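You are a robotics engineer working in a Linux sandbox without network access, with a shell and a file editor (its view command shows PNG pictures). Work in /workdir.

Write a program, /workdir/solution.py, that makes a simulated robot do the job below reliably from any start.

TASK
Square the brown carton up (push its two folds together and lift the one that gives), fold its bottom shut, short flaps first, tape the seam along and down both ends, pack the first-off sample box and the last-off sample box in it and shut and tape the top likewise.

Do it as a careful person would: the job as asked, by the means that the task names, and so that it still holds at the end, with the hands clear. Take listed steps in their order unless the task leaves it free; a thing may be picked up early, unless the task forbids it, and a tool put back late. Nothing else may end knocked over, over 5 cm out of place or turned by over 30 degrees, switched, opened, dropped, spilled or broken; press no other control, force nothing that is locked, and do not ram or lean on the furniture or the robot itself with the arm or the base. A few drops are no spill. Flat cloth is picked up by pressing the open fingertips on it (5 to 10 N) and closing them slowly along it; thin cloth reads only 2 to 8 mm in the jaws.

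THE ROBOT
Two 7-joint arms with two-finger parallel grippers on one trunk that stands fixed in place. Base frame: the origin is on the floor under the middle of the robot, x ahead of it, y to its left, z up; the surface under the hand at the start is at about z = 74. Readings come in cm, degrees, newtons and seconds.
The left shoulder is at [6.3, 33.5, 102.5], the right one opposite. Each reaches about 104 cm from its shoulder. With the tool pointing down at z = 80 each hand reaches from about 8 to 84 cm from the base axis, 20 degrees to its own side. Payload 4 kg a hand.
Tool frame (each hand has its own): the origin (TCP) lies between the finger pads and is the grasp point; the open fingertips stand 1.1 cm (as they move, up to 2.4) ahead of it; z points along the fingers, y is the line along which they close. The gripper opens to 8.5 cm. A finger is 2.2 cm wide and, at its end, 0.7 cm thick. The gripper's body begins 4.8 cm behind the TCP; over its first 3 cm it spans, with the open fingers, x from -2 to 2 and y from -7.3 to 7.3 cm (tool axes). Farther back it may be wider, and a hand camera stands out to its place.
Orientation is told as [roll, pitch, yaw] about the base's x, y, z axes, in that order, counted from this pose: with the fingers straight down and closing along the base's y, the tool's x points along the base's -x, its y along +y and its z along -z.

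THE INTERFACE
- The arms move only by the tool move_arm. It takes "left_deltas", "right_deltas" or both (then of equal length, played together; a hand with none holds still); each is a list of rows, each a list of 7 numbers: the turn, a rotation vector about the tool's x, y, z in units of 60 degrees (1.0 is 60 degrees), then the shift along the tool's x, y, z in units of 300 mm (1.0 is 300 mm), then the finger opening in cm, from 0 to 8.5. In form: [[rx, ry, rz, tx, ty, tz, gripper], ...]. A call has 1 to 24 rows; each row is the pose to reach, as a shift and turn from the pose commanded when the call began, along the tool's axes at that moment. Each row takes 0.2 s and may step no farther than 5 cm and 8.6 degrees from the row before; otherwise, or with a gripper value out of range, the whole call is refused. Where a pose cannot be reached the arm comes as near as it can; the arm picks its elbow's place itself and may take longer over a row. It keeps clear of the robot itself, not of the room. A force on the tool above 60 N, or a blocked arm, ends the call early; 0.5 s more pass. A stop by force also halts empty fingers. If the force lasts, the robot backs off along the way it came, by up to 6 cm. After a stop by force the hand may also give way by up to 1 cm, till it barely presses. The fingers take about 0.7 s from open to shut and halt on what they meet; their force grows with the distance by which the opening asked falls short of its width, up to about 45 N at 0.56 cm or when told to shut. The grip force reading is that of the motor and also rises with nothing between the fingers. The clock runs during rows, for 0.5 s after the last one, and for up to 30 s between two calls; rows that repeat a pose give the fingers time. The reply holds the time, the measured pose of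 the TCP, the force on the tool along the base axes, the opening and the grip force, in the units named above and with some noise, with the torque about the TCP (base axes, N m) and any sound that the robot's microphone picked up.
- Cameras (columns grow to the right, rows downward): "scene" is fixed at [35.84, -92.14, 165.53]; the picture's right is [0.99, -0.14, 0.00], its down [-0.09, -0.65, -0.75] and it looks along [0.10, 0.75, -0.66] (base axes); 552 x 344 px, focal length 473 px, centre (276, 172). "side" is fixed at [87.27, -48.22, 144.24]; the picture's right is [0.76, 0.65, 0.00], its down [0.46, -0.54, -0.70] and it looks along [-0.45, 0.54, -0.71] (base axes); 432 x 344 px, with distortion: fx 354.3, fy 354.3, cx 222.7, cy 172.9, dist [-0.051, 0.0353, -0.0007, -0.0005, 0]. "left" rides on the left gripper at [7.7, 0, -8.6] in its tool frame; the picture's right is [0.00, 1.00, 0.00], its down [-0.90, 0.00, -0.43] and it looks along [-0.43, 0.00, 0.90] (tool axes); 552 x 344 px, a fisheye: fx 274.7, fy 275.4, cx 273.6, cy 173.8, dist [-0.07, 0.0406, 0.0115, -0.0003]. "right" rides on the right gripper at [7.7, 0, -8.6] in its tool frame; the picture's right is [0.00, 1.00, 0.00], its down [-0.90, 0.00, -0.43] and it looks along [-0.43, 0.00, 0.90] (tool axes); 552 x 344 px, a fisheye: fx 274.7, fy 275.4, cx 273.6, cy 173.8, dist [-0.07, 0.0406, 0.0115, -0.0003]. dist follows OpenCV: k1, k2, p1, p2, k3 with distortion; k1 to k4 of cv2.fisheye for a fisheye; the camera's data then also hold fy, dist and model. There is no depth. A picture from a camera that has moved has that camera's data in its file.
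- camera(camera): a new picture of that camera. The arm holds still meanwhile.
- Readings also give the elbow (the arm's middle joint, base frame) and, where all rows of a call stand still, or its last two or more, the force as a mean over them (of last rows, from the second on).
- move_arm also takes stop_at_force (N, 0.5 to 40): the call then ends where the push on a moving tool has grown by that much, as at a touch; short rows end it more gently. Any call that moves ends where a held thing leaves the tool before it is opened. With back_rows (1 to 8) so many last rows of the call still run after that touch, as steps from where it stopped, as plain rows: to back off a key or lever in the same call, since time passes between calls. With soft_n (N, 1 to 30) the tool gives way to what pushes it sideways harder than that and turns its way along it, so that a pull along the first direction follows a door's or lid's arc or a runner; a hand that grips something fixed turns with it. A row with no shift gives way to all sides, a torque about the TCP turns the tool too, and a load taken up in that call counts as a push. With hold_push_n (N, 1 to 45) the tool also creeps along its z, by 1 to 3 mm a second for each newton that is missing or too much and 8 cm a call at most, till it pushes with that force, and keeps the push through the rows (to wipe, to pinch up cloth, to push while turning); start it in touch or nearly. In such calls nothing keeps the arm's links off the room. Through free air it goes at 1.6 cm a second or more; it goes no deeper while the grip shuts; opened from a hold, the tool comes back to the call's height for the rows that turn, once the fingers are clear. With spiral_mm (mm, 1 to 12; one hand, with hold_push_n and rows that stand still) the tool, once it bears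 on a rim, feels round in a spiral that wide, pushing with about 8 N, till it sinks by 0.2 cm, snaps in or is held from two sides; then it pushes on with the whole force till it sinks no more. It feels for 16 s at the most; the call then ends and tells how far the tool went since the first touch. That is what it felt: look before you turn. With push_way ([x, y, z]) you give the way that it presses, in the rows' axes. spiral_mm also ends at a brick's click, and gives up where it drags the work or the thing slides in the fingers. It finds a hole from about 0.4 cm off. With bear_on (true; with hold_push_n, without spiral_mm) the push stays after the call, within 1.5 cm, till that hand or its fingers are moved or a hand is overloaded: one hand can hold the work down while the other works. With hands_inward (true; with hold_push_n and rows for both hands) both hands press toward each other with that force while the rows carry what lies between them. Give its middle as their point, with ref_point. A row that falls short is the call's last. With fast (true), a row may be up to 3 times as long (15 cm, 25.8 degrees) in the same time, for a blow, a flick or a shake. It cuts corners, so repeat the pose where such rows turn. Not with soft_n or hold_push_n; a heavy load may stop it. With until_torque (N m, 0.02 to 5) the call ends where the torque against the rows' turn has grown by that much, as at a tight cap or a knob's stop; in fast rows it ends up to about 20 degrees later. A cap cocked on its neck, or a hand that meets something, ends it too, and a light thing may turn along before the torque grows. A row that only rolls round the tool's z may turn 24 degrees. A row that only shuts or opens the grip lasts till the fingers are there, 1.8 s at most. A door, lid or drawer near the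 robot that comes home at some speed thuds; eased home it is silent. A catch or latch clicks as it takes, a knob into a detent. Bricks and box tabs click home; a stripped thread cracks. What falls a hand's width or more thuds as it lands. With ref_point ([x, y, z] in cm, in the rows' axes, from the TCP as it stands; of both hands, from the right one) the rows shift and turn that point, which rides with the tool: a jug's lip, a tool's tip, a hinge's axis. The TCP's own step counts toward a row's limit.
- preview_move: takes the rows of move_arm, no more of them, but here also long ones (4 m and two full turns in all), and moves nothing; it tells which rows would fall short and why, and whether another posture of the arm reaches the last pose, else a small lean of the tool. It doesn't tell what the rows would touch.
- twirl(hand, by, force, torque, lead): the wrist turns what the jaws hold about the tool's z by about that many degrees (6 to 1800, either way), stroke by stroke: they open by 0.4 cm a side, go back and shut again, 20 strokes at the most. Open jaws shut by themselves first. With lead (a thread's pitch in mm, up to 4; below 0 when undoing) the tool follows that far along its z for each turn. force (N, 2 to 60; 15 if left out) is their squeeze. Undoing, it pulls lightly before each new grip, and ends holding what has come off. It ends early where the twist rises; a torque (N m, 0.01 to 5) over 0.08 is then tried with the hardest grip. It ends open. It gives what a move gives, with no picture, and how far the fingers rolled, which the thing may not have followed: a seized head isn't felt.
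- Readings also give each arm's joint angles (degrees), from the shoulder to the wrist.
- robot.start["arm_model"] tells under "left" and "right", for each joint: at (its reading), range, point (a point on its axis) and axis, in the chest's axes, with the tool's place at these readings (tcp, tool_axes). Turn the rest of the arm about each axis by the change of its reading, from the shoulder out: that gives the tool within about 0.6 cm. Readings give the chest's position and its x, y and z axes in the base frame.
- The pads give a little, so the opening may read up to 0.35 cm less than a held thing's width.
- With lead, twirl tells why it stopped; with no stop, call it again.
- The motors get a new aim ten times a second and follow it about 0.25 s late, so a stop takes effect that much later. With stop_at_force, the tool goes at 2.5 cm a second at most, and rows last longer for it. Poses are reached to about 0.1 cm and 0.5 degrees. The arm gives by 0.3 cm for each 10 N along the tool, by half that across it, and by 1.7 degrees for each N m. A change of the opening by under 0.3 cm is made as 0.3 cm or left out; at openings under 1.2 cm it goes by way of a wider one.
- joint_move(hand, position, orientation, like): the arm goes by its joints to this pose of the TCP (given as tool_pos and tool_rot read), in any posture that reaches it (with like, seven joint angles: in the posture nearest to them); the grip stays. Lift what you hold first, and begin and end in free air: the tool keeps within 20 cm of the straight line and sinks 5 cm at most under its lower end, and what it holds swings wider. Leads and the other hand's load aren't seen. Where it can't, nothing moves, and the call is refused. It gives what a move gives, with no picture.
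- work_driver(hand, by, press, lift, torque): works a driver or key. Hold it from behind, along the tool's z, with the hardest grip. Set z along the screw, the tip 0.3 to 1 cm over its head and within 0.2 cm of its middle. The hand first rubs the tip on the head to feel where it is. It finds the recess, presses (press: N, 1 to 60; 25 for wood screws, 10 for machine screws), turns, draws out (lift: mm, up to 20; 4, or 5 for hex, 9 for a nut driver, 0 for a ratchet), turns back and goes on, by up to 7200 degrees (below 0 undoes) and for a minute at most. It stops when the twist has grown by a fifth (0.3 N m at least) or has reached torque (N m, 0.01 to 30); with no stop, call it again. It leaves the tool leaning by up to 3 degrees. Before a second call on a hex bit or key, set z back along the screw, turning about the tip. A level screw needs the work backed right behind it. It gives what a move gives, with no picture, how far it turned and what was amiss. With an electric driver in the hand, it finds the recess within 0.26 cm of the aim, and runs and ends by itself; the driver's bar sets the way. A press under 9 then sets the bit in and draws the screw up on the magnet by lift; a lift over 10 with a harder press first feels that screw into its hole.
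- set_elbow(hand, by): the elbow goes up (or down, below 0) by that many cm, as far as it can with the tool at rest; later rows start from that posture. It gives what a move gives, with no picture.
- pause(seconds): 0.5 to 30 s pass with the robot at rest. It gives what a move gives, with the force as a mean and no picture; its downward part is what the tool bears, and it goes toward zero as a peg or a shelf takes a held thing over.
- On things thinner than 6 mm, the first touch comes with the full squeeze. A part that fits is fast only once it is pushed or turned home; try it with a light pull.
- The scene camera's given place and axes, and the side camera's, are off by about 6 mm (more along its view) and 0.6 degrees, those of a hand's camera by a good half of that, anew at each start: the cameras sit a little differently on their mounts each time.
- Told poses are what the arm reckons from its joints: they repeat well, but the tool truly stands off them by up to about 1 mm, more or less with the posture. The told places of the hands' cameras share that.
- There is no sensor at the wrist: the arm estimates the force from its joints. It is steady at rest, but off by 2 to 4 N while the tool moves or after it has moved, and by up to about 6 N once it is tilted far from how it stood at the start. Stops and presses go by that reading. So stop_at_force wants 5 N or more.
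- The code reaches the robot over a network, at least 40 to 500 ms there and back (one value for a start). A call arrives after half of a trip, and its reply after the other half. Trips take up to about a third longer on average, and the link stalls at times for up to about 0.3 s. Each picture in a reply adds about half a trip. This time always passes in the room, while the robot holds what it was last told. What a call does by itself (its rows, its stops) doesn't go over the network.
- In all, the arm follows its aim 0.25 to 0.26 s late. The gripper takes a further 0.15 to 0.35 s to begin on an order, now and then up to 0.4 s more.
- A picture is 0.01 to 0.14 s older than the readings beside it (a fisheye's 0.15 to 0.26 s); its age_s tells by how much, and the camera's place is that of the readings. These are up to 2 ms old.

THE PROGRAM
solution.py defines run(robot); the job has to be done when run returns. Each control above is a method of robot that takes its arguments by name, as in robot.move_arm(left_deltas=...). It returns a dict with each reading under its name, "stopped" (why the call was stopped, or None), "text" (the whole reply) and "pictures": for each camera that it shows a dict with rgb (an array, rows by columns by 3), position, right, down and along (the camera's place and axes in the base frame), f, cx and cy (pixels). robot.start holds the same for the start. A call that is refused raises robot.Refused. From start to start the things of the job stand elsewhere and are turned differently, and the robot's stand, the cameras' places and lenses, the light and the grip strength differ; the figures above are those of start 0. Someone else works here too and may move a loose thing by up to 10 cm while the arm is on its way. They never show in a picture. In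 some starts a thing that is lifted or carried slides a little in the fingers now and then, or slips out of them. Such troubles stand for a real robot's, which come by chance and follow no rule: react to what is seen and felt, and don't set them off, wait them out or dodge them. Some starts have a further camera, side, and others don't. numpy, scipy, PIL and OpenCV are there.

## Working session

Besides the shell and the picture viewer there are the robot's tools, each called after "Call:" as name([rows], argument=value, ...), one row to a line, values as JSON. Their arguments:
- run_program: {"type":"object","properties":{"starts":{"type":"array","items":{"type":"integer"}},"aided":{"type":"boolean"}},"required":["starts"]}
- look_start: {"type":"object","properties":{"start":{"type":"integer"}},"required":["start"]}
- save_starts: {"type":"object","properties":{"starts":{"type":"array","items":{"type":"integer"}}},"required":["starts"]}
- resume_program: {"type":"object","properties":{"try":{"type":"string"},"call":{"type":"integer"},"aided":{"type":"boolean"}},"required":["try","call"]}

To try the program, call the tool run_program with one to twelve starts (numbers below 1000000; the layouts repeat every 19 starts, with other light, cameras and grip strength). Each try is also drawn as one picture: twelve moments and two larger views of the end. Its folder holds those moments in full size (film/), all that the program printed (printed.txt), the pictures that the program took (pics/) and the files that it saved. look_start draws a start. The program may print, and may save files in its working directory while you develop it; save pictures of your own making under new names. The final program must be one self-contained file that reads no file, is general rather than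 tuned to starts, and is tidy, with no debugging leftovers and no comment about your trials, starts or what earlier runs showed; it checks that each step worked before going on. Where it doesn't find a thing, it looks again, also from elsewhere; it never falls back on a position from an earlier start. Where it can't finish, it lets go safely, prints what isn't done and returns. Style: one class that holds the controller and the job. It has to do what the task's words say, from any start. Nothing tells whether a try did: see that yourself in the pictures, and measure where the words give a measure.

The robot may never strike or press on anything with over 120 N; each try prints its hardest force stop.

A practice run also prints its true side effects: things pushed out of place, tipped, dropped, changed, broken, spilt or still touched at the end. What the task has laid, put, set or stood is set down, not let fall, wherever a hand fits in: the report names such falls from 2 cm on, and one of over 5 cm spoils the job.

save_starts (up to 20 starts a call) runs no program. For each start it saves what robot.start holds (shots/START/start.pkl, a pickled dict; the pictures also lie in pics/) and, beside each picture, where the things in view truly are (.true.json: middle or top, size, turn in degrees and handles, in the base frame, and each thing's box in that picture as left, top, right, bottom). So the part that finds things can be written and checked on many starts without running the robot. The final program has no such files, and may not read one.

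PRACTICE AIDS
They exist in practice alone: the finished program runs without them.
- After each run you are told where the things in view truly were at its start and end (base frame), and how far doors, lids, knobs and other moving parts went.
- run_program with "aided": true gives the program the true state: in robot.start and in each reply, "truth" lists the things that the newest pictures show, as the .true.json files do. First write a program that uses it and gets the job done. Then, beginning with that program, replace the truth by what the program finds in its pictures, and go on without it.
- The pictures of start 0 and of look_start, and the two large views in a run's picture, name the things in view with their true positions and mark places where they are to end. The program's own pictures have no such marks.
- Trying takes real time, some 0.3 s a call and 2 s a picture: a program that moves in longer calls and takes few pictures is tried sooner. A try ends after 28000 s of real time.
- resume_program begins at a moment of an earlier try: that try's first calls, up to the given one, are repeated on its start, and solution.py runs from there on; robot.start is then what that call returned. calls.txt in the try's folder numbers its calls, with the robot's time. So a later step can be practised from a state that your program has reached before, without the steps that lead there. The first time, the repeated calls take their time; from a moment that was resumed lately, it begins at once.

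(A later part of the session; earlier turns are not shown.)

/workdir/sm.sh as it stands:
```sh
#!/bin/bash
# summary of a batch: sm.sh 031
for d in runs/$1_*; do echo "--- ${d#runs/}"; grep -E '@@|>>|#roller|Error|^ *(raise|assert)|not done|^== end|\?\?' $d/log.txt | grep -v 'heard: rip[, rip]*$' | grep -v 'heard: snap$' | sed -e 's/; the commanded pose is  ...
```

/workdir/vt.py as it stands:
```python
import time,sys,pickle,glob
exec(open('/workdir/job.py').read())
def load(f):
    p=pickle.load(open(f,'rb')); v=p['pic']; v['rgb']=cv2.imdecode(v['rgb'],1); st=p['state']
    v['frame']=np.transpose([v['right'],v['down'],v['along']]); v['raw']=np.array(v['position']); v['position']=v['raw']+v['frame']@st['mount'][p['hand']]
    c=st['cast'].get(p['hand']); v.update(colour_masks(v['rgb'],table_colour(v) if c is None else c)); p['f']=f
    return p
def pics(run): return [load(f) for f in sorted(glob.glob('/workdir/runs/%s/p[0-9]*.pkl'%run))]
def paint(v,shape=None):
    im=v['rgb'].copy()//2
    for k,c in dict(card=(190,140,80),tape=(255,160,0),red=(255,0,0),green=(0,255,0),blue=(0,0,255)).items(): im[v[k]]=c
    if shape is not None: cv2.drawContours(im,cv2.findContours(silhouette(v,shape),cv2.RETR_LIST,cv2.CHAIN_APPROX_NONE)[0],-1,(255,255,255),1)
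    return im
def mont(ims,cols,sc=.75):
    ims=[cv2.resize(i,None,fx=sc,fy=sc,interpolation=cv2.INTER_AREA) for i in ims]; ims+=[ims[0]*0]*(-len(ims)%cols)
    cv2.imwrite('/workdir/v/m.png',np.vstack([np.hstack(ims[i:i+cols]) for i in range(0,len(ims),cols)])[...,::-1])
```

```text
truly, at the end (base frame, cm): brown carton middle [46.7, -6.4, 79.2], turned -150.0 degrees; first-off sample box middle [46.7, 2.0, 78.1], turned 30.0 degrees; brown carton inside top [43.1, -0.2, 74.8], turned -150.0 degrees; last-off sample box middle [39.6, -2.1, 78.1], turned -150.0 degrees; brown carton right top flap middle [37.3, -3.5, 83.9], turned to 90.0 degrees (shut 90.0, open 0.0); brown carton left top flap middle [48.8, 3.1, 83.9], turned to 90.0 degrees (shut 90.0, open 0.0); brown carton back top flap middle [41.2, 2.9, 84.3], turned to 90.3 degrees (shut 90.0, open 0.0); brown carton front top flap middle [44.9, -3.3, 84.3], turned to 90.3 degrees (shut 90.0, open 0.0); brown carton right wall middle [34.3, -5.3, 79.2], turned to 89.7 degrees (shut 90.0, open 0.0); brown carton left wall middle [51.9, 4.9, 79.2], turned to 89.7 degrees (shut 90.0, open 0.0); brown carton back wall middle [39.5, 6.0, 79.2], turned to 90.3 degrees (shut 90.0, open 0.0); brown carton left bottom flap middle [48.8, 3.1, 74.5], turned to 89.7 degrees (shut 90.0, open 0.0); brown carton back bottom flap middle [41.2, 2.9, 74.2], turned to 90.0 degrees (shut 90.0, open 0.0); brown carton front bottom flap middle [44.9, -3.3, 74.2], turned to 90.0 degrees (shut 90.0, open 0.0); red tape gun middle [44.4, -30.1, 76.9], turned 28.0 degrees; leaflet middle [75.8, -1.1, 87.3], turned -91.0 degrees
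truly, parts that move: brown carton back top flap turns from 90 (shut) to 0 (open) degrees: 0 at the start, -0.7 to 90.3 on the way, 90.3 at the end; brown carton back wall turns from 90 (shut) to 0 (open) degrees: 178 at the start, 45.4 to 178 on the way, 90.3 at the end; brown carton front top flap turns from 90 (shut) to 0 (open) degrees: 0 at the start, -0.5 to 90.3 on the way, 90.3 at the end; brown carton left top flap turns from 90 (shut) to 0 (open) degrees: 0 at the start, 0 to 105.5 on the way, 90 at the end; brown carton back bottom flap turns from 90 (shut) to 0 (open) degrees: 0 at the start, 0 to 90.3 on the way, 90 at the end; brown carton left wall turns from 90 (shut) to 0 (open) degrees: 2 at the start, 2 to 134.6 on the way, 89.7 at the end; brown carton front bottom flap turns from 90 (shut) to 0 (open) degrees: 0 at the start, -0.3 to 90.3 on the way, 90 at the end; brown carton left bottom flap turns from 90 (shut) to 0 (open) degrees: 0 at the start, 0 to 113.2 on the way, 89.7 at the end

start 25: the program ran to its end; ended at 999 s after 383 calls; force stops 0; side effects: none; picture: runs/043_start25/film.png
truly, at the start (base frame, cm): brown carton middle [45.0, -9.0, 74.2], turned -90.0 degrees; first-off sample box middle [48.2, 18.7, 77.4], turned 88.0 degrees; brown carton inside top [40.5, -9.0, 81.3], turned -90.0 degrees; last-off sample box middle [53.6, 8.2, 77.4], turned -99.0 degrees; brown carton back top flap middle [53.6, -23.0, 75.1], turned to 0.0 degrees (shut 90.0, open 0.0); brown carton back wall middle [45.0, -23.0, 75.1], turned to 178.0 degrees (shut 90.0, open 0.0); brown carton right wall middle [45.0, -26.0, 74.4], turned to 2.0 degrees (shut 90.0, open 0.0); brown carton front top flap middle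 [53.6, -9.0, 74.2], turned to 0.0 degrees (shut 90.0, open 0.0); brown carton back bottom flap middle [36.4, -23.0, 75.1], turned to 0.0 degrees (shut 90.0, open 0.0); brown carton left top flap middle [53.2, -6.0, 74.8], turned to 0.0 degrees (shut 90.0, open 0.0); brown carton left wall middle [45.0, -6.0, 74.8], turned to 2.0 degrees (shut 90.0, open 0.0); brown carton front bottom flap middle [36.4, -9.0, 74.2], turned to 0.0 degrees (shut 90.0, open 0.0); brown carton left bottom flap middle [36.8, -6.0, 74.8], turned to 0.0 degrees (shut 90.0, open 0.0); leaflet middle [78.9, -16.0, 87.3], turned -90.0 degrees; red tape gun middle [46.4, -49.6, 76.9], turned 10.0 degrees
truly, at the end (base frame, cm): brown carton middle [46.8, -6.1, 79.2], turned -150.0 degrees; first-off sample box middle [47.2, 2.4, 78.1], turned 31.0 degrees; brown carton inside top [43.2, 0.1, 74.8], turned -150.0 degrees; last-off sample box middle [39.7, -2.0, 78.1], turned -149.0 degrees; brown carton left top flap middle [48.9, 3.4, 83.9], turned to 90.0 degrees (shut 90.0, open 0.0); brown carton right top flap middle [37.5, -3.2, 83.9], turned to 90.0 degrees (shut 90.0, open 0.0); brown carton back top flap middle [41.4, 3.3, 84.3], turned to 90.3 degrees (shut 90.0, open 0.0); brown carton front top flap middle [45.0, -3.0, 84.3], turned to 90.3 degrees (shut 90.0, open 0.0); brown carton right wall middle [34.4, -5.0, 79.2], turned to 89.7 degrees (shut 90.0, open 0.0); brown carton left wall middle [52.0, 5.3, 79.2], turned to 89.7 degrees (shut 90.0, open 0.0); brown carton back wall middle [39.6, 6.3, 79.2], turned to 90.3 degrees (shut 90.0, open 0.0); brown carton left bottom flap middle [48.9, 3.4, 74.5], turned to 89.7 degrees (shut 90.0, open 0.0); brown carton back bottom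 flap middle [41.4, 3.3, 74.2], turned to 90.0 degrees (shut 90.0, open 0.0); brown carton front bottom flap middle [45.0, -3.0, 74.2], turned to 90.0 degrees (shut 90.0, open 0.0); leaflet middle [78.9, -16.0, 87.3], turned -90.0 degrees
truly, parts that move: brown carton back top flap turns from 90 (shut) to 0 (open) degrees: 0 at the start, 0 to 90.3 on the way, 90.3 at the end; brown carton back wall turns from 90 (shut) to 0 (open) degrees: 178 at the start, 45.2 to 178 on the way, 90.3 at the end; brown carton right wall turns from 90 (shut) to 0 (open) degrees: 2 at the start, 2 to 134.8 on the way, 89.7 at the end; brown carton front top flap turns from 90 (shut) to 0 (open) degrees: 0 at the start, 0 to 90.3 on the way, 90.3 at the end; brown carton back bottom flap turns from 90 (shut) to 0 (open) degrees: 0 at the start, 0 to 90.3 on the way, 90 at the end; brown carton left top flap turns from 90 (shut) to 0 (open) degrees: 0 at the start, 0 to 104.7 on the way, 90 at the end; brown carton left wall turns from 90 (shut) to 0 (open) degrees: 2 at the start, 2 to 134.8 on the way, 89.7 at the end; brown carton front bottom flap turns from 90 (shut) to 0 (open) degrees: 0 at the start, 0 to 90.3 on the way, 90 at the end

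start 26: the program ran to its end; ended at 1145 s after 494 calls; force stops 0; side effects: none; picture: runs/043_start26/film.png
truly, at the start (base frame, cm): brown carton middle [44.9, -10.5, 74.2], turned -111.0 degrees; first-off sample box middle [49.4, 7.5, 77.4], turned -138.0 degrees; brown carton inside top [40.7, -8.9, 81.3], turned -111.0 degrees; last-off sample box middle [35.8, 7.7, 77.4], turned 58.0 degrees; brown carton back top flap middle [47.9, -26.7, 75.1], turned to 0.0 degrees (shut 90.0, open 0.0); brown carton right top flap middle [46.5, -29.4, 74.4], turned to -0.0 degrees (shut 90.0, open 0.0); brown carton back wall middle [39.9, -23.6, 75.1], turned to 178.0 degrees (shut 90.0, open 0.0); brown carton right wall middle [38.8, -26.4, 74.4], turned to 2.0 degrees (shut 90.0, open 0.0); brown carton front top flap middle [52.9, -13.6, 74.2], turned to 0.0 degrees (shut 90.0, open 0.0); brown carton left top flap middle [53.7, -10.7, 74.8], turned to 0.0 degrees (shut 90.0, open 0.0); brown carton left wall middle [46.0, -7.7, 74.8], turned to 2.0 degrees (shut 90.0, open 0.0); brown carton back bottom flap middle [31.8, -20.5, 75.1], turned to 0.0 degrees (shut 90.0, open 0.0); brown carton right bottom flap middle [31.1, -23.4, 74.4], turned to -0.0 degrees (shut 90.0, open 0.0); brown carton front bottom flap middle [36.8, -7.4, 74.2], turned to 0.0 degrees (shut 90.0, open 0.0); brown carton left bottom flap middle [38.3, -4.8, 74.8], turned to 0.0 degrees (shut 90.0, open 0.0); red tape gun middle [47.2, -47.9, 76.9], turned 4.0 degrees
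truly, at the end (base frame, cm): brown carton middle [46.7, -6.3, 79.2], turned -150.0 degrees; first-off sample box middle [46.7, 1.9, 78.1], turned 30.0 degrees; brown carton inside top [43.1, -0.1, 74.8], turned -150.0 degrees; last-off sample box middle [39.5, -2.3, 78.1], turned 30.0 degrees; brown carton left top flap middle [48.8, 3.3, 83.9], turned to 90.0 degrees (shut 90.0, open 0.0); brown carton right top flap middle [37.4, -3.4, 83.9], turned to 90.0 degrees (shut 90.0, open 0.0); brown carton back top flap middle [41.2, 3.0, 84.3], turned to 90.3 degrees (shut 90.0, open 0.0); brown carton front top flap middle [44.9, -3.2, 84.3], turned to 90.3 degrees (shut 90.0, open 0.0); brown carton left wall middle [51.9, 5.1, 79.2], turned to 89.7 degrees (shut 90.0, open 0.0); brown carton right wall middle [34.3, -5.2, 79.2], turned to 89.7 degrees (shut 90.0, open 0.0); brown carton back wall middle [39.4, 6.1, 79.2], turned to 90.3 degrees (shut 90.0, open 0.0); brown carton left bottom flap middle [48.8, 3.3, 74.5], turned to 89.7 degrees (shut 90.0, open 0.0); brown carton right bottom flap middle [37.4, -3.4, 74.5], turned to 89.7 degrees (shut 90.0, open 0.0); brown carton back bottom flap middle [41.2, 3.0, 74.2], turned to 90.0 degrees (shut 90.0, open 0.0); brown carton front bottom flap middle [44.9, -3.2, 74.2], turned to 90.0 degrees (shut 90.0, open 0.0); leaflet middle [78.8, -11.1, 87.3], turned -97.0 degrees
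truly, parts that move: brown carton back top flap turns from 90 (shut) to 0 (open) degrees: 0 at the start, -0.1 to 90.3 on the way, 90.3 at the end; brown carton right top flap turns from 90 (shut) to 0 (open) degrees: -0 at the start, -0 to 106.3 on the way, 90 at the end; brown carton back wall turns from 90 (shut) to 0 (open) degrees: 178 at the start, 45 to 178 on the way, 90.3 at the end; brown carton right wall turns from 90 (shut) to 0 (open) degrees: 2 at the start, 2 to 135 on the way, 89.7 at the end; brown carton front top flap turns from 90 (shut) to 0 (open) degrees: 0 at the start, 0 to 90.3 on the way, 90.3 at the end; brown carton left top flap turns from 90 (shut) to 0 (open) degrees: 0 at the start, 0 to 101.6 on the way, 90 at the end; brown carton left wall turns from 90 (shut) to 0 (open) degrees: 2 at the start, 2 to 135 on the way, 89.7 at the end; brown carton back bottom flap turns from 90 (shut) to 0 (open) degrees: 0 at the start, -0.4 to 90.3 on the way, 90 at the end
While trying to tape the top: the tape gun does not sit right in the fingers.
While trying to tape the top: the tape gun is not in the fingers.

start 28: the program ran to its end; ended at 1509 s after 562 calls; force stops 0; side effects: none; picture: runs/043_start28/film.png
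truly, at the start (base frame, cm): brown carton middle [52.9, -16.2, 74.2], turned -66.0 degrees; first-off sample box middle [43.9, 2.0, 77.4], turned 9.0 degrees; brown carton inside top [48.8, -18.0, 81.3], turned -66.0 degrees; last-off sample box middle [37.9, 14.2, 77.4], turned 147.0 degrees; brown carton back bottom flap middle [50.8, -32.5, 75.1], turned to 0.0 degrees (shut 90.0, open 0.0); brown carton right bottom flap middle [52.4, -35.1, 74.4], turned to -0.0 degrees (shut 90.0, open 0.0); brown carton back wall middle [58.7, -28.9, 75.1], turned to 178.0 degrees (shut 90.0, open 0.0); brown carton front bottom flap middle [45.0, -19.7, 74.2], turned to 0.0 degrees (shut 90.0, open 0.0); brown carton left bottom flap middle [44.2, -16.8, 74.8], turned to 0.0 degrees (shut 90.0, open 0.0); red tape gun middle [50.6, -55.3, 76.9], turned -10.0 degrees; brown carton back top flap middle [66.5, -25.4, 75.1], turned to 0.0 degrees (shut 90.0, open 0.0); brown carton left top flap middle [59.2, -10.0, 74.8], turned to 0.0 degrees (shut 90.0, open 0.0); brown carton left wall middle [51.7, -13.4, 74.8], turned to 2.0 degrees (shut 90.0, open 0.0); brown carton front top flap middle [60.8, -12.6, 74.2], turned to 0.0 degrees (shut 90.0, open 0.0); leaflet middle [82.7, -15.2, 87.3], turned -83.0 degrees
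truly, at the end (base frame, cm): brown carton middle [47.2, -5.8, 79.2], turned -148.0 degrees; first-off sample box middle [46.8, 2.4, 78.1], turned 32.0 degrees; brown carton inside top [43.3, 0.3, 74.8], turned -148.0 degrees; last-off sample box middle [39.7, -2.0, 78.1], turned -148.0 degrees; brown carton left top flap middle [48.9, 3.8, 83.9], turned to 90.0 degrees (shut 90.0, open 0.0); brown carton right top flap middle [37.7, -3.3, 83.9], turned to 90.0 degrees (shut 90.0, open 0.0); brown carton back top flap middle [41.4, 3.3, 84.3], turned to 90.3 degrees (shut 90.0, open 0.0); brown carton front top flap middle [45.3, -2.8, 84.3], turned to 90.3 degrees (shut 90.0, open 0.0); brown carton left wall middle [52.0, 5.7, 79.2], turned to 89.8 degrees (shut 90.0, open 0.0); brown carton right wall middle [34.7, -5.1, 79.2], turned to 89.8 degrees (shut 90.0, open 0.0); brown carton back wall middle [39.5, 6.3, 79.2], turned to 90.2 degrees (shut 90.0, open 0.0); brown carton left bottom flap middle [48.9, 3.8, 74.5], turned to 89.7 degrees (shut 90.0, open 0.0); brown carton right bottom flap middle [37.7, -3.3, 74.5], turned to 89.7 degrees (shut 90.0, open 0.0); brown carton back bottom flap middle [41.4, 3.3, 74.2], turned to 90.0 degrees (shut 90.0, open 0.0); brown carton front bottom flap middle [45.3, -2.8, 74.2], turned to 90.0 degrees (shut 90.0, open 0.0)
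truly, parts that move: brown carton back bottom flap turns from 90 (shut) to 0 (open) degrees: 0 at the start, 0 to 90.3 on the way, 90 at the end; brown carton right bottom flap turns from 90 (shut) to 0 (open) degrees: -0 at the start, -0 to 113.1 on the way, 89.7 at the end; brown carton back wall turns from 90 (shut) to 0 (open) degrees: 178 at the start, 45.6 to 178 on the way, 90.2 at the end; brown carton front bottom flap turns from 90 (shut) to 0 (open) degrees: 0 at the start, 0 to 90.3 on the way, 90 at the end; brown carton left bottom flap turns from 90 (shut) to 0 (open) degrees: 0 at the start, 0 to 111.8 on the way, 89.7 at the end; brown carton back top flap turns from 90 (shut) to 0 (open) degrees: 0 at the start, -0.6 to 90.3 on the way, 90.3 at the end; brown carton left top flap turns from 90 (shut) to 0 (open) degrees: 0 at the start, 0 to 104.7 on the way, 90 at the end; brown carton left wall turns from 90 (shut) to 0 (open) degrees: 2 at the start, 2 to 134.4 on the way, 89.8 at the end
While trying to pack the first-off sample box: the first-off sample box is not in the fingers.
While trying to pack the last-off sample box: the last-off sample box is not in the fingers.
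While trying to tape the top: the tape gun does not sit right in the fingers.

start 32: the program ran to its end; ended at 973 s after 389 calls; force stops 0; side effects: none; picture: runs/043_start32/film.png
truly, at the start (base frame, cm): brown carton middle [34.2, -24.0, 74.2], turned -17.0 degrees; first-off sample box middle [47.2, 10.7, 77.4], turned -61.0 degrees; brown carton inside top [32.8, -28.3, 81.3], turned -17.0 degrees; last-off sample box middle [52.3, -4.2, 77.4], turned 137.0 degrees; red tape gun middle [43.8, -57.1, 76.9], turned -5.0 degrees; brown carton back bottom flap middle [44.9, -36.5, 75.1], turned to 0.0 degrees (shut 90.0, open 0.0); brown carton back wall middle [47.5, -28.3, 75.1], turned to 178.0 degrees (shut 90.0, open 0.0); brown carton front bottom flap middle [31.6, -32.3, 74.2], turned to 0.0 degrees (shut 90.0, open 0.0); brown carton left bottom flap middle [28.8, -31.0, 74.8], turned to 0.0 degrees (shut 90.0, open 0.0); brown carton left top flap middle [33.8, -15.3, 74.8], turned to 0.0 degrees (shut 90.0, open 0.0); brown carton back top flap middle [50.1, -20.0, 75.1], turned to 0.0 degrees (shut 90.0, open 0.0); brown carton front top flap middle [36.8, -15.8, 74.2], turned to 0.0 degrees (shut 90.0, open 0.0); brown carton left wall middle [31.3, -23.1, 74.8], turned to 2.0 degrees (shut 90.0, open 0.0); leaflet middle [73.2, -20.2, 87.3], turned -90.0 degrees
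truly, at the end (base frame, cm): brown carton middle [46.6, -6.2, 79.2], turned -150.0 degrees; first-off sample box middle [46.9, 2.1, 78.1], turned -150.0 degrees; brown carton inside top [43.0, 0.0, 74.8], turned -150.0 degrees; last-off sample box middle [39.3, -2.3, 78.1], turned -151.0 degrees; brown carton right top flap middle [37.3, -3.3, 83.9], turned to 89.8 degrees (shut 90.0, open 0.0); brown carton left top flap middle [48.8, 3.3, 83.9], turned to 89.8 degrees (shut 90.0, open 0.0); brown carton front top flap middle [44.8, -3.2, 84.3], turned to 90.1 degrees (shut 90.0, open 0.0); brown carton back top flap middle [41.2, 3.1, 84.3], turned to 90.1 degrees (shut 90.0, open 0.0); brown carton right wall middle [34.2, -5.1, 79.2], turned to 89.8 degrees (shut 90.0, open 0.0); brown carton left wall middle [51.8, 5.1, 79.2], turned to 89.8 degrees (shut 90.0, open 0.0); brown carton back wall middle [39.4, 6.2, 79.2], turned to 90.2 degrees (shut 90.0, open 0.0); brown carton left bottom flap middle [48.8, 3.3, 74.5], turned to 89.7 degrees (shut 90.0, open 0.0); brown carton front bottom flap middle [44.8, -3.2, 74.2], turned to 90.0 degrees (shut 90.0, open 0.0); brown carton back bottom flap middle [41.2, 3.1, 74.2], turned to 90.0 degrees (shut 90.0, open 0.0); leaflet middle [73.2, -20.2, 87.3], turned -90.0 degrees
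truly, parts that move: brown carton back bottom flap turns from 90 (shut) to 0 (open) degrees: 0 at the start, 0 to 90.3 on the way, 90 at the end; brown carton back wall turns from 90 (shut) to 0 (open) degrees: 178 at the start, 46.9 to 178 on the way, 90.2 at the end; brown carton front bottom flap turns from 90 (shut) to 0 (open) degrees: 0 at the start, 0 to 90.3 on the way, 90 at the end; brown carton left bottom flap turns from 90 (shut) to 0 (open) degrees: 0 at the start, 0 to 111 on the way, 89.7 at the end; brown carton left top flap turns from 90 (shut) to 0 (open) degrees: 0 at the start, 0 to 104.2 on the way, 89.8 at the end; brown carton back top flap turns from 90 (shut) to 0 (open) degrees: 0 at the start, -0.2 to 90.2 on the way, 90.1 at the end; brown carton front top flap turns from 90 (shut) to 0 (open) degrees: 0 at the start, -0.7 to 90.2 on the way, 90.1 at the end; brown carton left wall turns from 90 (shut) to 0 (open) degrees: 2 at the start, 2 to 133.1 on the way, 89.8 at the end

start 35: the program ran to its end; ended at 1225 s after 494 calls; force stops 0; side effects: none; picture: runs/043_start35/film.png
truly, at the start (base frame, cm): brown carton middle [52.4, -9.5, 74.2], turned -82.0 degrees; first-off sample box middle [51.1, 8.9, 77.4], turned -48.0 degrees; brown carton inside top [48.0, -10.2, 81.3], turned -82.0 degrees; last-off sample box middle [33.7, 4.4, 77.4], turned 169.0 degrees; brown carton back bottom flap middle [45.8, -24.6, 75.1], turned to 0.0 degrees (shut 90.0, open 0.0); brown carton front bottom flap middle [43.9, -10.7, 74.2], turned to 0.0 degrees (shut 90.0, open 0.0); brown carton back wall middle [54.4, -23.4, 75.1], turned to 178.0 degrees (shut 90.0, open 0.0); brown carton left bottom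 flap middle [43.8, -7.7, 74.8], turned to 0.0 degrees (shut 90.0, open 0.0); brown carton left wall middle [52.0, -6.6, 74.8], turned to 2.0 degrees (shut 90.0, open 0.0); brown carton right wall middle [54.8, -26.4, 74.4], turned to 2.0 degrees (shut 90.0, open 0.0); red tape gun middle [43.7, -42.8, 76.9], turned 9.0 degrees; brown carton left top flap middle [60.1, -5.4, 74.8], turned to 0.0 degrees (shut 90.0, open 0.0); brown carton back top flap middle [62.9, -22.2, 75.1], turned to 0.0 degrees (shut 90.0, open 0.0); brown carton front top flap middle [60.9, -8.3, 74.2], turned to 0.0 degrees (shut 90.0, open 0.0); brown carton right top flap middle [62.9, -25.2, 74.4], turned to -0.0 degrees (shut 90.0, open 0.0); leaflet middle [77.7, -7.1, 87.3], turned -85.0 degrees
truly, at the end (base frame, cm): brown carton middle [46.6, -6.3, 79.2], turned -150.0 degrees; first-off sample box middle [46.5, 1.9, 78.1], turned -150.0 degrees; brown carton inside top [43.0, -0.1, 74.8], turned -150.0 degrees; last-off sample box middle [39.4, -2.1, 78.1], turned -151.0 degrees; brown carton right top flap middle [37.3, -3.4, 83.9], turned to 90.0 degrees (shut 90.0, open 0.0); brown carton left top flap middle [48.7, 3.2, 83.9], turned to 90.0 degrees (shut 90.0, open 0.0); brown carton front top flap middle [44.8, -3.2, 84.3], turned to 90.3 degrees (shut 90.0, open 0.0); brown carton back top flap middle [41.2, 3.0, 84.3], turned to 90.3 degrees (shut 90.0, open 0.0); brown carton right wall middle [34.2, -5.2, 79.2], turned to 89.7 degrees (shut 90.0, open 0.0); brown carton left wall middle [51.8, 5.0, 79.2], turned to 89.7 degrees (shut 90.0, open 0.0); brown carton back wall middle [39.4, 6.1, 79.2], turned to 90.3 degrees (shut 90.0, open 0.0); brown carton left bottom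 flap middle [48.7, 3.2, 74.5], turned to 89.7 degrees (shut 90.0, open 0.0); brown carton front bottom flap middle [44.8, -3.2, 74.2], turned to 90.0 degrees (shut 90.0, open 0.0); brown carton back bottom flap middle [41.2, 3.0, 74.2], turned to 90.0 degrees (shut 90.0, open 0.0); leaflet middle [77.7, -7.1, 87.3], turned -85.0 degrees; red tape gun middle [44.8, -42.4, 76.9], turned 9.0 degrees
truly, parts that move: brown carton back bottom flap turns from 90 (shut) to 0 (open) degrees: 0 at the start, 0 to 90.3 on the way, 90 at the end; brown carton front bottom flap turns from 90 (shut) to 0 (open) degrees: 0 at the start, -0.2 to 90.3 on the way, 90 at the end; brown carton back wall turns from 90 (shut) to 0 (open) degrees: 178 at the start, 45 to 178 on the way, 90.3 at the end; brown carton left bottom flap turns from 90 (shut) to 0 (open) degrees: 0 at the start, 0 to 112.9 on the way, 89.7 at the end; brown carton left wall turns from 90 (shut) to 0 (open) degrees: 2 at the start, 2 to 135 on the way, 89.7 at the end; brown carton right wall turns from 90 (shut) to 0 (open) degrees: 2 at the start, 2 to 135 on the way, 89.7 at the end; brown carton left top flap turns from 90 (shut) to 0 (open) degrees: 0 at the start, 0 to 106 on the way, 90 at the end; brown carton back top flap turns from 90 (shut) to 0 (open) degrees: 0 at the start, -0.5 to 90.3 on the way, 90.3 at the end
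While trying to tape the top: the tape gun has slid in the fingers.
While trying to tape the top: the tape gun is not in the fingers.

start 37: the program ran to its end; ended at 950 s after 378 calls; force stops 0; side effects: none; picture: runs/043_start37/film.png
truly, at the start (base frame, cm): brown carton middle [46.2, -22.8, 74.2], turned -111.0 degrees; first-off sample box middle [45.6, -2.3, 77.4], turned 12.0 degrees; brown carton inside top [42.0, -21.2, 81.3], turned -111.0 degrees; last-off sample box middle [55.7, 0.7, 77.4], turned -97.0 degrees; brown carton back top flap middle [49.3, -39.0, 75.1], turned to 0.0 degrees (shut 90.0, open 0.0); brown carton back wall middle [41.2, -35.9, 75.1], turned to 178.0 degrees (shut 90.0, open 0.0); red tape gun middle [53.8, -58.5, 76.9], turned 2.0 degrees; brown carton back bottom flap middle [33.1, -32.8, 75.1], turned to 0.0 degrees (shut 90.0, open 0.0); brown carton right bottom flap middle [32.4, -35.8, 74.4], turned to -0.0 degrees (shut 90.0, open 0.0); brown carton front top flap middle [54.3, -25.9, 74.2], turned to 0.0 degrees (shut 90.0, open 0.0); brown carton left top flap middle [55.0, -23.0, 74.8], turned to 0.0 degrees (shut 90.0, open 0.0); brown carton left wall middle [47.3, -20.0, 74.8], turned to 2.0 degrees (shut 90.0, open 0.0); brown carton left bottom flap middle [39.6, -17.1, 74.8], turned to 0.0 degrees (shut 90.0, open 0.0); brown carton front bottom flap middle [38.2, -19.8, 74.2], turned to 0.0 degrees (shut 90.0, open 0.0)
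truly, at the end (base frame, cm): brown carton middle [46.4, -6.1, 79.2], turned -150.0 degrees; first-off sample box middle [46.3, 2.0, 78.1], turned -150.0 degrees; brown carton inside top [42.9, 0.1, 74.8], turned -150.0 degrees; last-off sample box middle [39.4, -2.0, 78.1], turned -149.0 degrees; brown carton left top flap middle [48.6, 3.4, 83.9], turned to 90.0 degrees (shut 90.0, open 0.0); brown carton right top flap middle [37.1, -3.2, 83.9], turned to 90.0 degrees (shut 90.0, open 0.0); brown carton back top flap middle [41.0, 3.2, 84.3], turned to 90.3 degrees (shut 90.0, open 0.0); brown carton front top flap middle [44.7, -3.0, 84.3], turned to 90.3 degrees (shut 90.0, open 0.0); brown carton left wall middle [51.7, 5.2, 79.2], turned to 89.8 degrees (shut 90.0, open 0.0); brown carton right wall middle [34.0, -4.9, 79.2], turned to 89.8 degrees (shut 90.0, open 0.0); brown carton back wall middle [39.3, 6.3, 79.2], turned to 90.2 degrees (shut 90.0, open 0.0); brown carton left bottom flap middle [48.6, 3.4, 74.5], turned to 89.7 degrees (shut 90.0, open 0.0); brown carton back bottom flap middle [41.0, 3.2, 74.2], turned to 90.0 degrees (shut 90.0, open 0.0); brown carton front bottom flap middle [44.7, -3.0, 74.2], turned to 90.0 degrees (shut 90.0, open 0.0)
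truly, parts that move: brown carton back top flap turns from 90 (shut) to 0 (open) degrees: 0 at the start, -0.1 to 90.3 on the way, 90.3 at the end; brown carton back wall turns from 90 (shut) to 0 (open) degrees: 178 at the start, 46.4 to 178 on the way, 90.2 at the end; brown carton back bottom flap turns from 90 (shut) to 0 (open) degrees: 0 at the start, 0 to 90.3 on the way, 90 at the end; brown carton right bottom flap turns from 90 (shut) to 0 (open) degrees: -0 at the start, -0 to 112.5 on the way, 89.7 at the end; brown carton front top flap turns from 90 (shut) to 0 (open) degrees: 0 at the start, -0.2 to 90.3 on the way, 90.3 at the end; brown carton left top flap turns from 90 (shut) to 0 (open) degrees: 0 at the start, 0 to 104.1 on the way, 90 at the end; brown carton left wall turns from 90 (shut) to 0 (open) degrees: 2 at the start, 2 to 133.6 on the way, 89.8 at the end; brown carton left bottom flap turns from 90 (shut) to 0 (open) degrees: 0 at the start, 0 to 113.2 on the way, 89.7 at the end
```

```bash
cd /workdir && ./sm.sh 043 130 12; ./tp.py 043
```

```text
--- 043_start10
>> 62 place_flat:839 stopped in row 19 (left hand): the held thing left the tool
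>> 73 square:883 stopped in row 5 (left hand): the held thing left the tool
>> 367 tape:1271 heard: rsnap, r
== end call 386
   flips: 0
--- 043_start14
>> 61 place_flat:839 stopped in row 11 (right hand): the held thing left the tool
>> 73 square:884 stopped in row 12 (left hand): the held thing left the tool
>> 79 square:898 stopped in row 7 (right hand): the held thing left the tool
>> 155 skim:1148 stopped in row 10 (right hand): the held thing left the tool
?? While trying to tape the bottom: the tape gun is not in the fingers.
>> 311 carry_box:751 stopped in row 9 (left hand): the force on the tool changed by as much as was asked; the commanded pose now l
>> 394 skim:1148 heard: thud / stopped in row 6 (right hand): the held thing left the tool
?? While trying to tape the top: the tape gun is not in the fingers.
>> 441 tip_gun:1181 right hand out of reach: row 2 (row 2: joint 6 at its end ; short by 0.5 cm and 0.0 degrees)
?? While trying to tape the top: a hand cannot reach where it has to go.
>> 443 let_go:1305 right hand out of reach: row 1 (row 1: joint 6 at its end ; short by 0.5 cm and 0.0 degrees)
>> 446 let_go:1306 right hand out of reach: row 1 (row 1: joint 6 at its end ; short by 2.2 cm and 1.0 degrees)
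   flips: 5
--- 043_start19
>> 49 carry_box:751 stopped in row 9 (left hand): the force on the tool changed by as much as was asked; the commanded pose now li
>> 78 place_flat:839 stopped in row 11 (left hand): the held thing left the tool
>> 89 square:883 stopped in row 5 (left hand): the held thing left the tool
>> 96 square:898 stopped in row 6 (right hand): the held thing left the tool
@@ 262 first-off sample box [51.1, 29.0, 77.4] -180.0 -> [43.8, 22.1, 77.4] -175.0 0
?? While trying to pack the first-off sample box: the first-off sample box is not where it was.
>> 339 carry_box:751 stopped in row 9 (left hand): the force on the tool changed by as much as was asked; the commanded pose now l
>> 430 tape:1271 heard: rsnap, r
== end call 449
   flips: 0
--- 043_start22
>> 48 carry_box:751 stopped in row 9 (left hand): the force on the tool changed by as much as was asked; the commanded pose now li
>> 77 place_flat:839 stopped in row 11 (left hand): the held thing left the tool
>> 265 carry_box:748 stopped in row 4 (left hand): the held thing left the tool
?? While trying to pack the first-off sample box: the first-off sample box is not in the fingers.
>> 409 tape:1271 heard: rsnap, r
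== end call 428
   flips: 0
--- 043_start24
>> 31 carry_box:751 stopped in row 9 (left hand): the force on the tool changed by as much as was asked; the commanded pose now li
>> 77 place_flat:839 stopped in row 11 (left hand): the held thing left the tool
>> 94 square:898 stopped in row 8 (right hand): the held thing left the tool
>> 376 tape:1271 heard: rsnap, r
== end call 395
   flips: 0
--- 043_start25
>> 49 carry_box:751 stopped in row 9 (left hand): the force on the tool changed by as much as was asked; the commanded pose now li
>> 62 place_flat:839 stopped in row 11 (right hand): the held thing left the tool
>> 184 tape:1274 stopped in row 3 (left hand): the held thing left the tool
>> 364 tape:1271 heard: rsnap, r
== end call 383
   flips: 0
--- 043_start26
>> 62 place_flat:839 stopped in row 13 (right hand): the held thing left the tool
>> 73 square:883 stopped in row 5 (left hand): the held thing left the tool
>> 80 square:898 stopped in row 7 (right hand): the held thing left the tool
?? While trying to tape the top: the tape gun does not sit right in the fingers.
@@ 340 red tape gun [59.1, 8.1, 98.3] -14.0 -> [58.7, -8.6, 76.7] 53.0 176
>> 340 lay_gun:1152 stopped in row 8 (right hand): the held thing left the tool
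?? While trying to tape the top: the tape gun is not in the fingers.
@@ 347 leaflet [77.4, -10.8, 87.3] -94.0 -> [78.8, -11.1, 87.3] -97.0 0
@@ 370 red tape gun [58.9, -8.5, 76.9] 53.0 -> [50.0, -29.9, 76.9] 53.0 179
@@ 371 red tape gun [50.0, -29.9, 76.9] 53.0 -> [41.3, -51.1, 76.9] 53.0 180
@@ 372 red tape gun [41.3, -51.1, 76.9] 53.0 -> [41.1, -51.2, 76.7] 53.0 176
@@ 390 red tape gun [41.1, -51.3, 76.7] 53.0 -> [41.2, -51.2, 77.5] 52.0 177
   flips: 0
--- 043_start28
>> 31 carry_box:751 stopped in row 9 (left hand): the force on the tool changed by as much as was asked; the commanded pose now li
>> 61 place_flat:839 stopped in row 21 (right hand): the held thing left the tool
>> 73 square:884 stopped in row 11 (left hand): the held thing left the tool
>> 184 tape:1274 stopped in row 3 (left hand): the held thing left the tool
>> 190 lay_gun:1154 stopped in row 3 (right hand): the force on the tool changed by as much as was asked; the commanded pose now l
>> 249 carry_box:749 heard: thud / stopped in row 8 (left hand): the held thing left the tool
?? While trying to pack the first-off sample box: the first-off sample box is not in the fingers.
@@ 321 last-off sample box [57.1, 28.8, 96.8] 180.0 -> [56.1, 27.4, 75.8] 163.0 90
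>> 321 carry_box:749 heard: thud / stopped in row 4 (left hand): the held thing left the tool
?? While trying to pack the last-off sample box: the last-off sample box is not in the fingers.
@@ 352 last-off sample box [52.0, 29.2, 95.1] 180.0 -> [52.0, 29.2, 77.7] 180.0 90
@@ 353 last-off sample box [52.0, 29.2, 77.7] 180.0 -> [52.0, 29.3, 75.8] 180.0 90
   flips: 0
--- 043_start32
>> 63 place_flat:839 stopped in row 5 (left hand): the held thing left the tool
>> 74 square:883 stopped in row 4 (left hand): the held thing left the tool
>> 371 tape:1271 heard: rsnap, r
>> 372 tape:1272 heard: rsnap
== end call 389
   flips: 0
--- 043_start35
>> 61 place_flat:839 stopped in row 19 (left hand): the held thing left the tool
?? While trying to tape the top: the tape gun has slid in the fingers.
@@ 344 red tape gun [44.6, -45.4, 76.9] -120.0 -> [43.7, -42.6, 76.9] 9.0 0
>> 346 lay_gun:1154 stopped in row 3 (right hand): the force on the tool changed by as much as was asked; the commanded pose now l
>> 385 skim:1148 stopped in row 10 (right hand): the held thing left the tool
?? While trying to tape the top: the tape gun is not in the fingers.
>> 461 hold_side:1065 heard: r/ stopped in row 4 (left hand): the held thing left the tool
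>> 475 tape:1271 heard: rsnap, r
@@ 484 red tape gun [44.7, -42.3, 77.7] 9.0 -> [44.7, -42.3, 76.9] 9.0 0
>> 484 lay_gun:1154 stopped in row 7 (right hand): the force on the tool changed by as much as was asked; the commanded pose now l
== end call 494
   flips: 0
--- 043_start37
>> 61 place_flat:839 stopped in row 19 (right hand): the held thing left the tool
>> 73 square:884 stopped in row 1 (left hand): the held thing left the tool
>> 185 tape:1274 stopped in row 3 (left hand): the held thing left the tool
>> 360 tape:1271 heard: rsnap, r
>> 361 tape:1272 heard: rsnap
== end call 378
   flips: 0
--- 043_start8
>> 62 place_flat:839 stopped in row 18 (left hand): the held thing left the tool
>> 74 square:884 stopped in row 12 (left hand): the held thing left the tool
?? While trying to tape the bottom: the tape gun has slid in the fingers.
@@ 163 red tape gun [44.0, -46.3, 78.1] -120.0 -> [48.5, -42.9, 77.8] 11.0 4
@@ 165 red tape gun [48.4, -42.9, 77.8] 11.0 -> [48.3, -42.9, 76.9] 11.0 0
>> 165 lay_gun:1154 stopped in row 7 (right hand): the force on the tool changed by as much as was asked; the commanded pose now l
?? While trying to tape the bottom: there is nothing to press on.
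@@ 230 red tape gun [51.8, 3.6, 113.7] 96.0 -> [55.2, -29.9, 76.8] -136.0 176
>> 230 lay_gun:1152 heard: thud / stopped in row 12 (right hand): the held thing left the tool
?? While trying to tape the bottom: the tape gun is not in the fingers.
@@ 240 leaflet [80.7, -1.5, 87.3] -98.0 -> [81.2, -1.5, 87.3] -97.0 0
@@ 259 red tape gun [55.2, -29.9, 76.8] -136.0 -> [46.9, -45.0, 76.9] -135.0 180
   flips: 18
```

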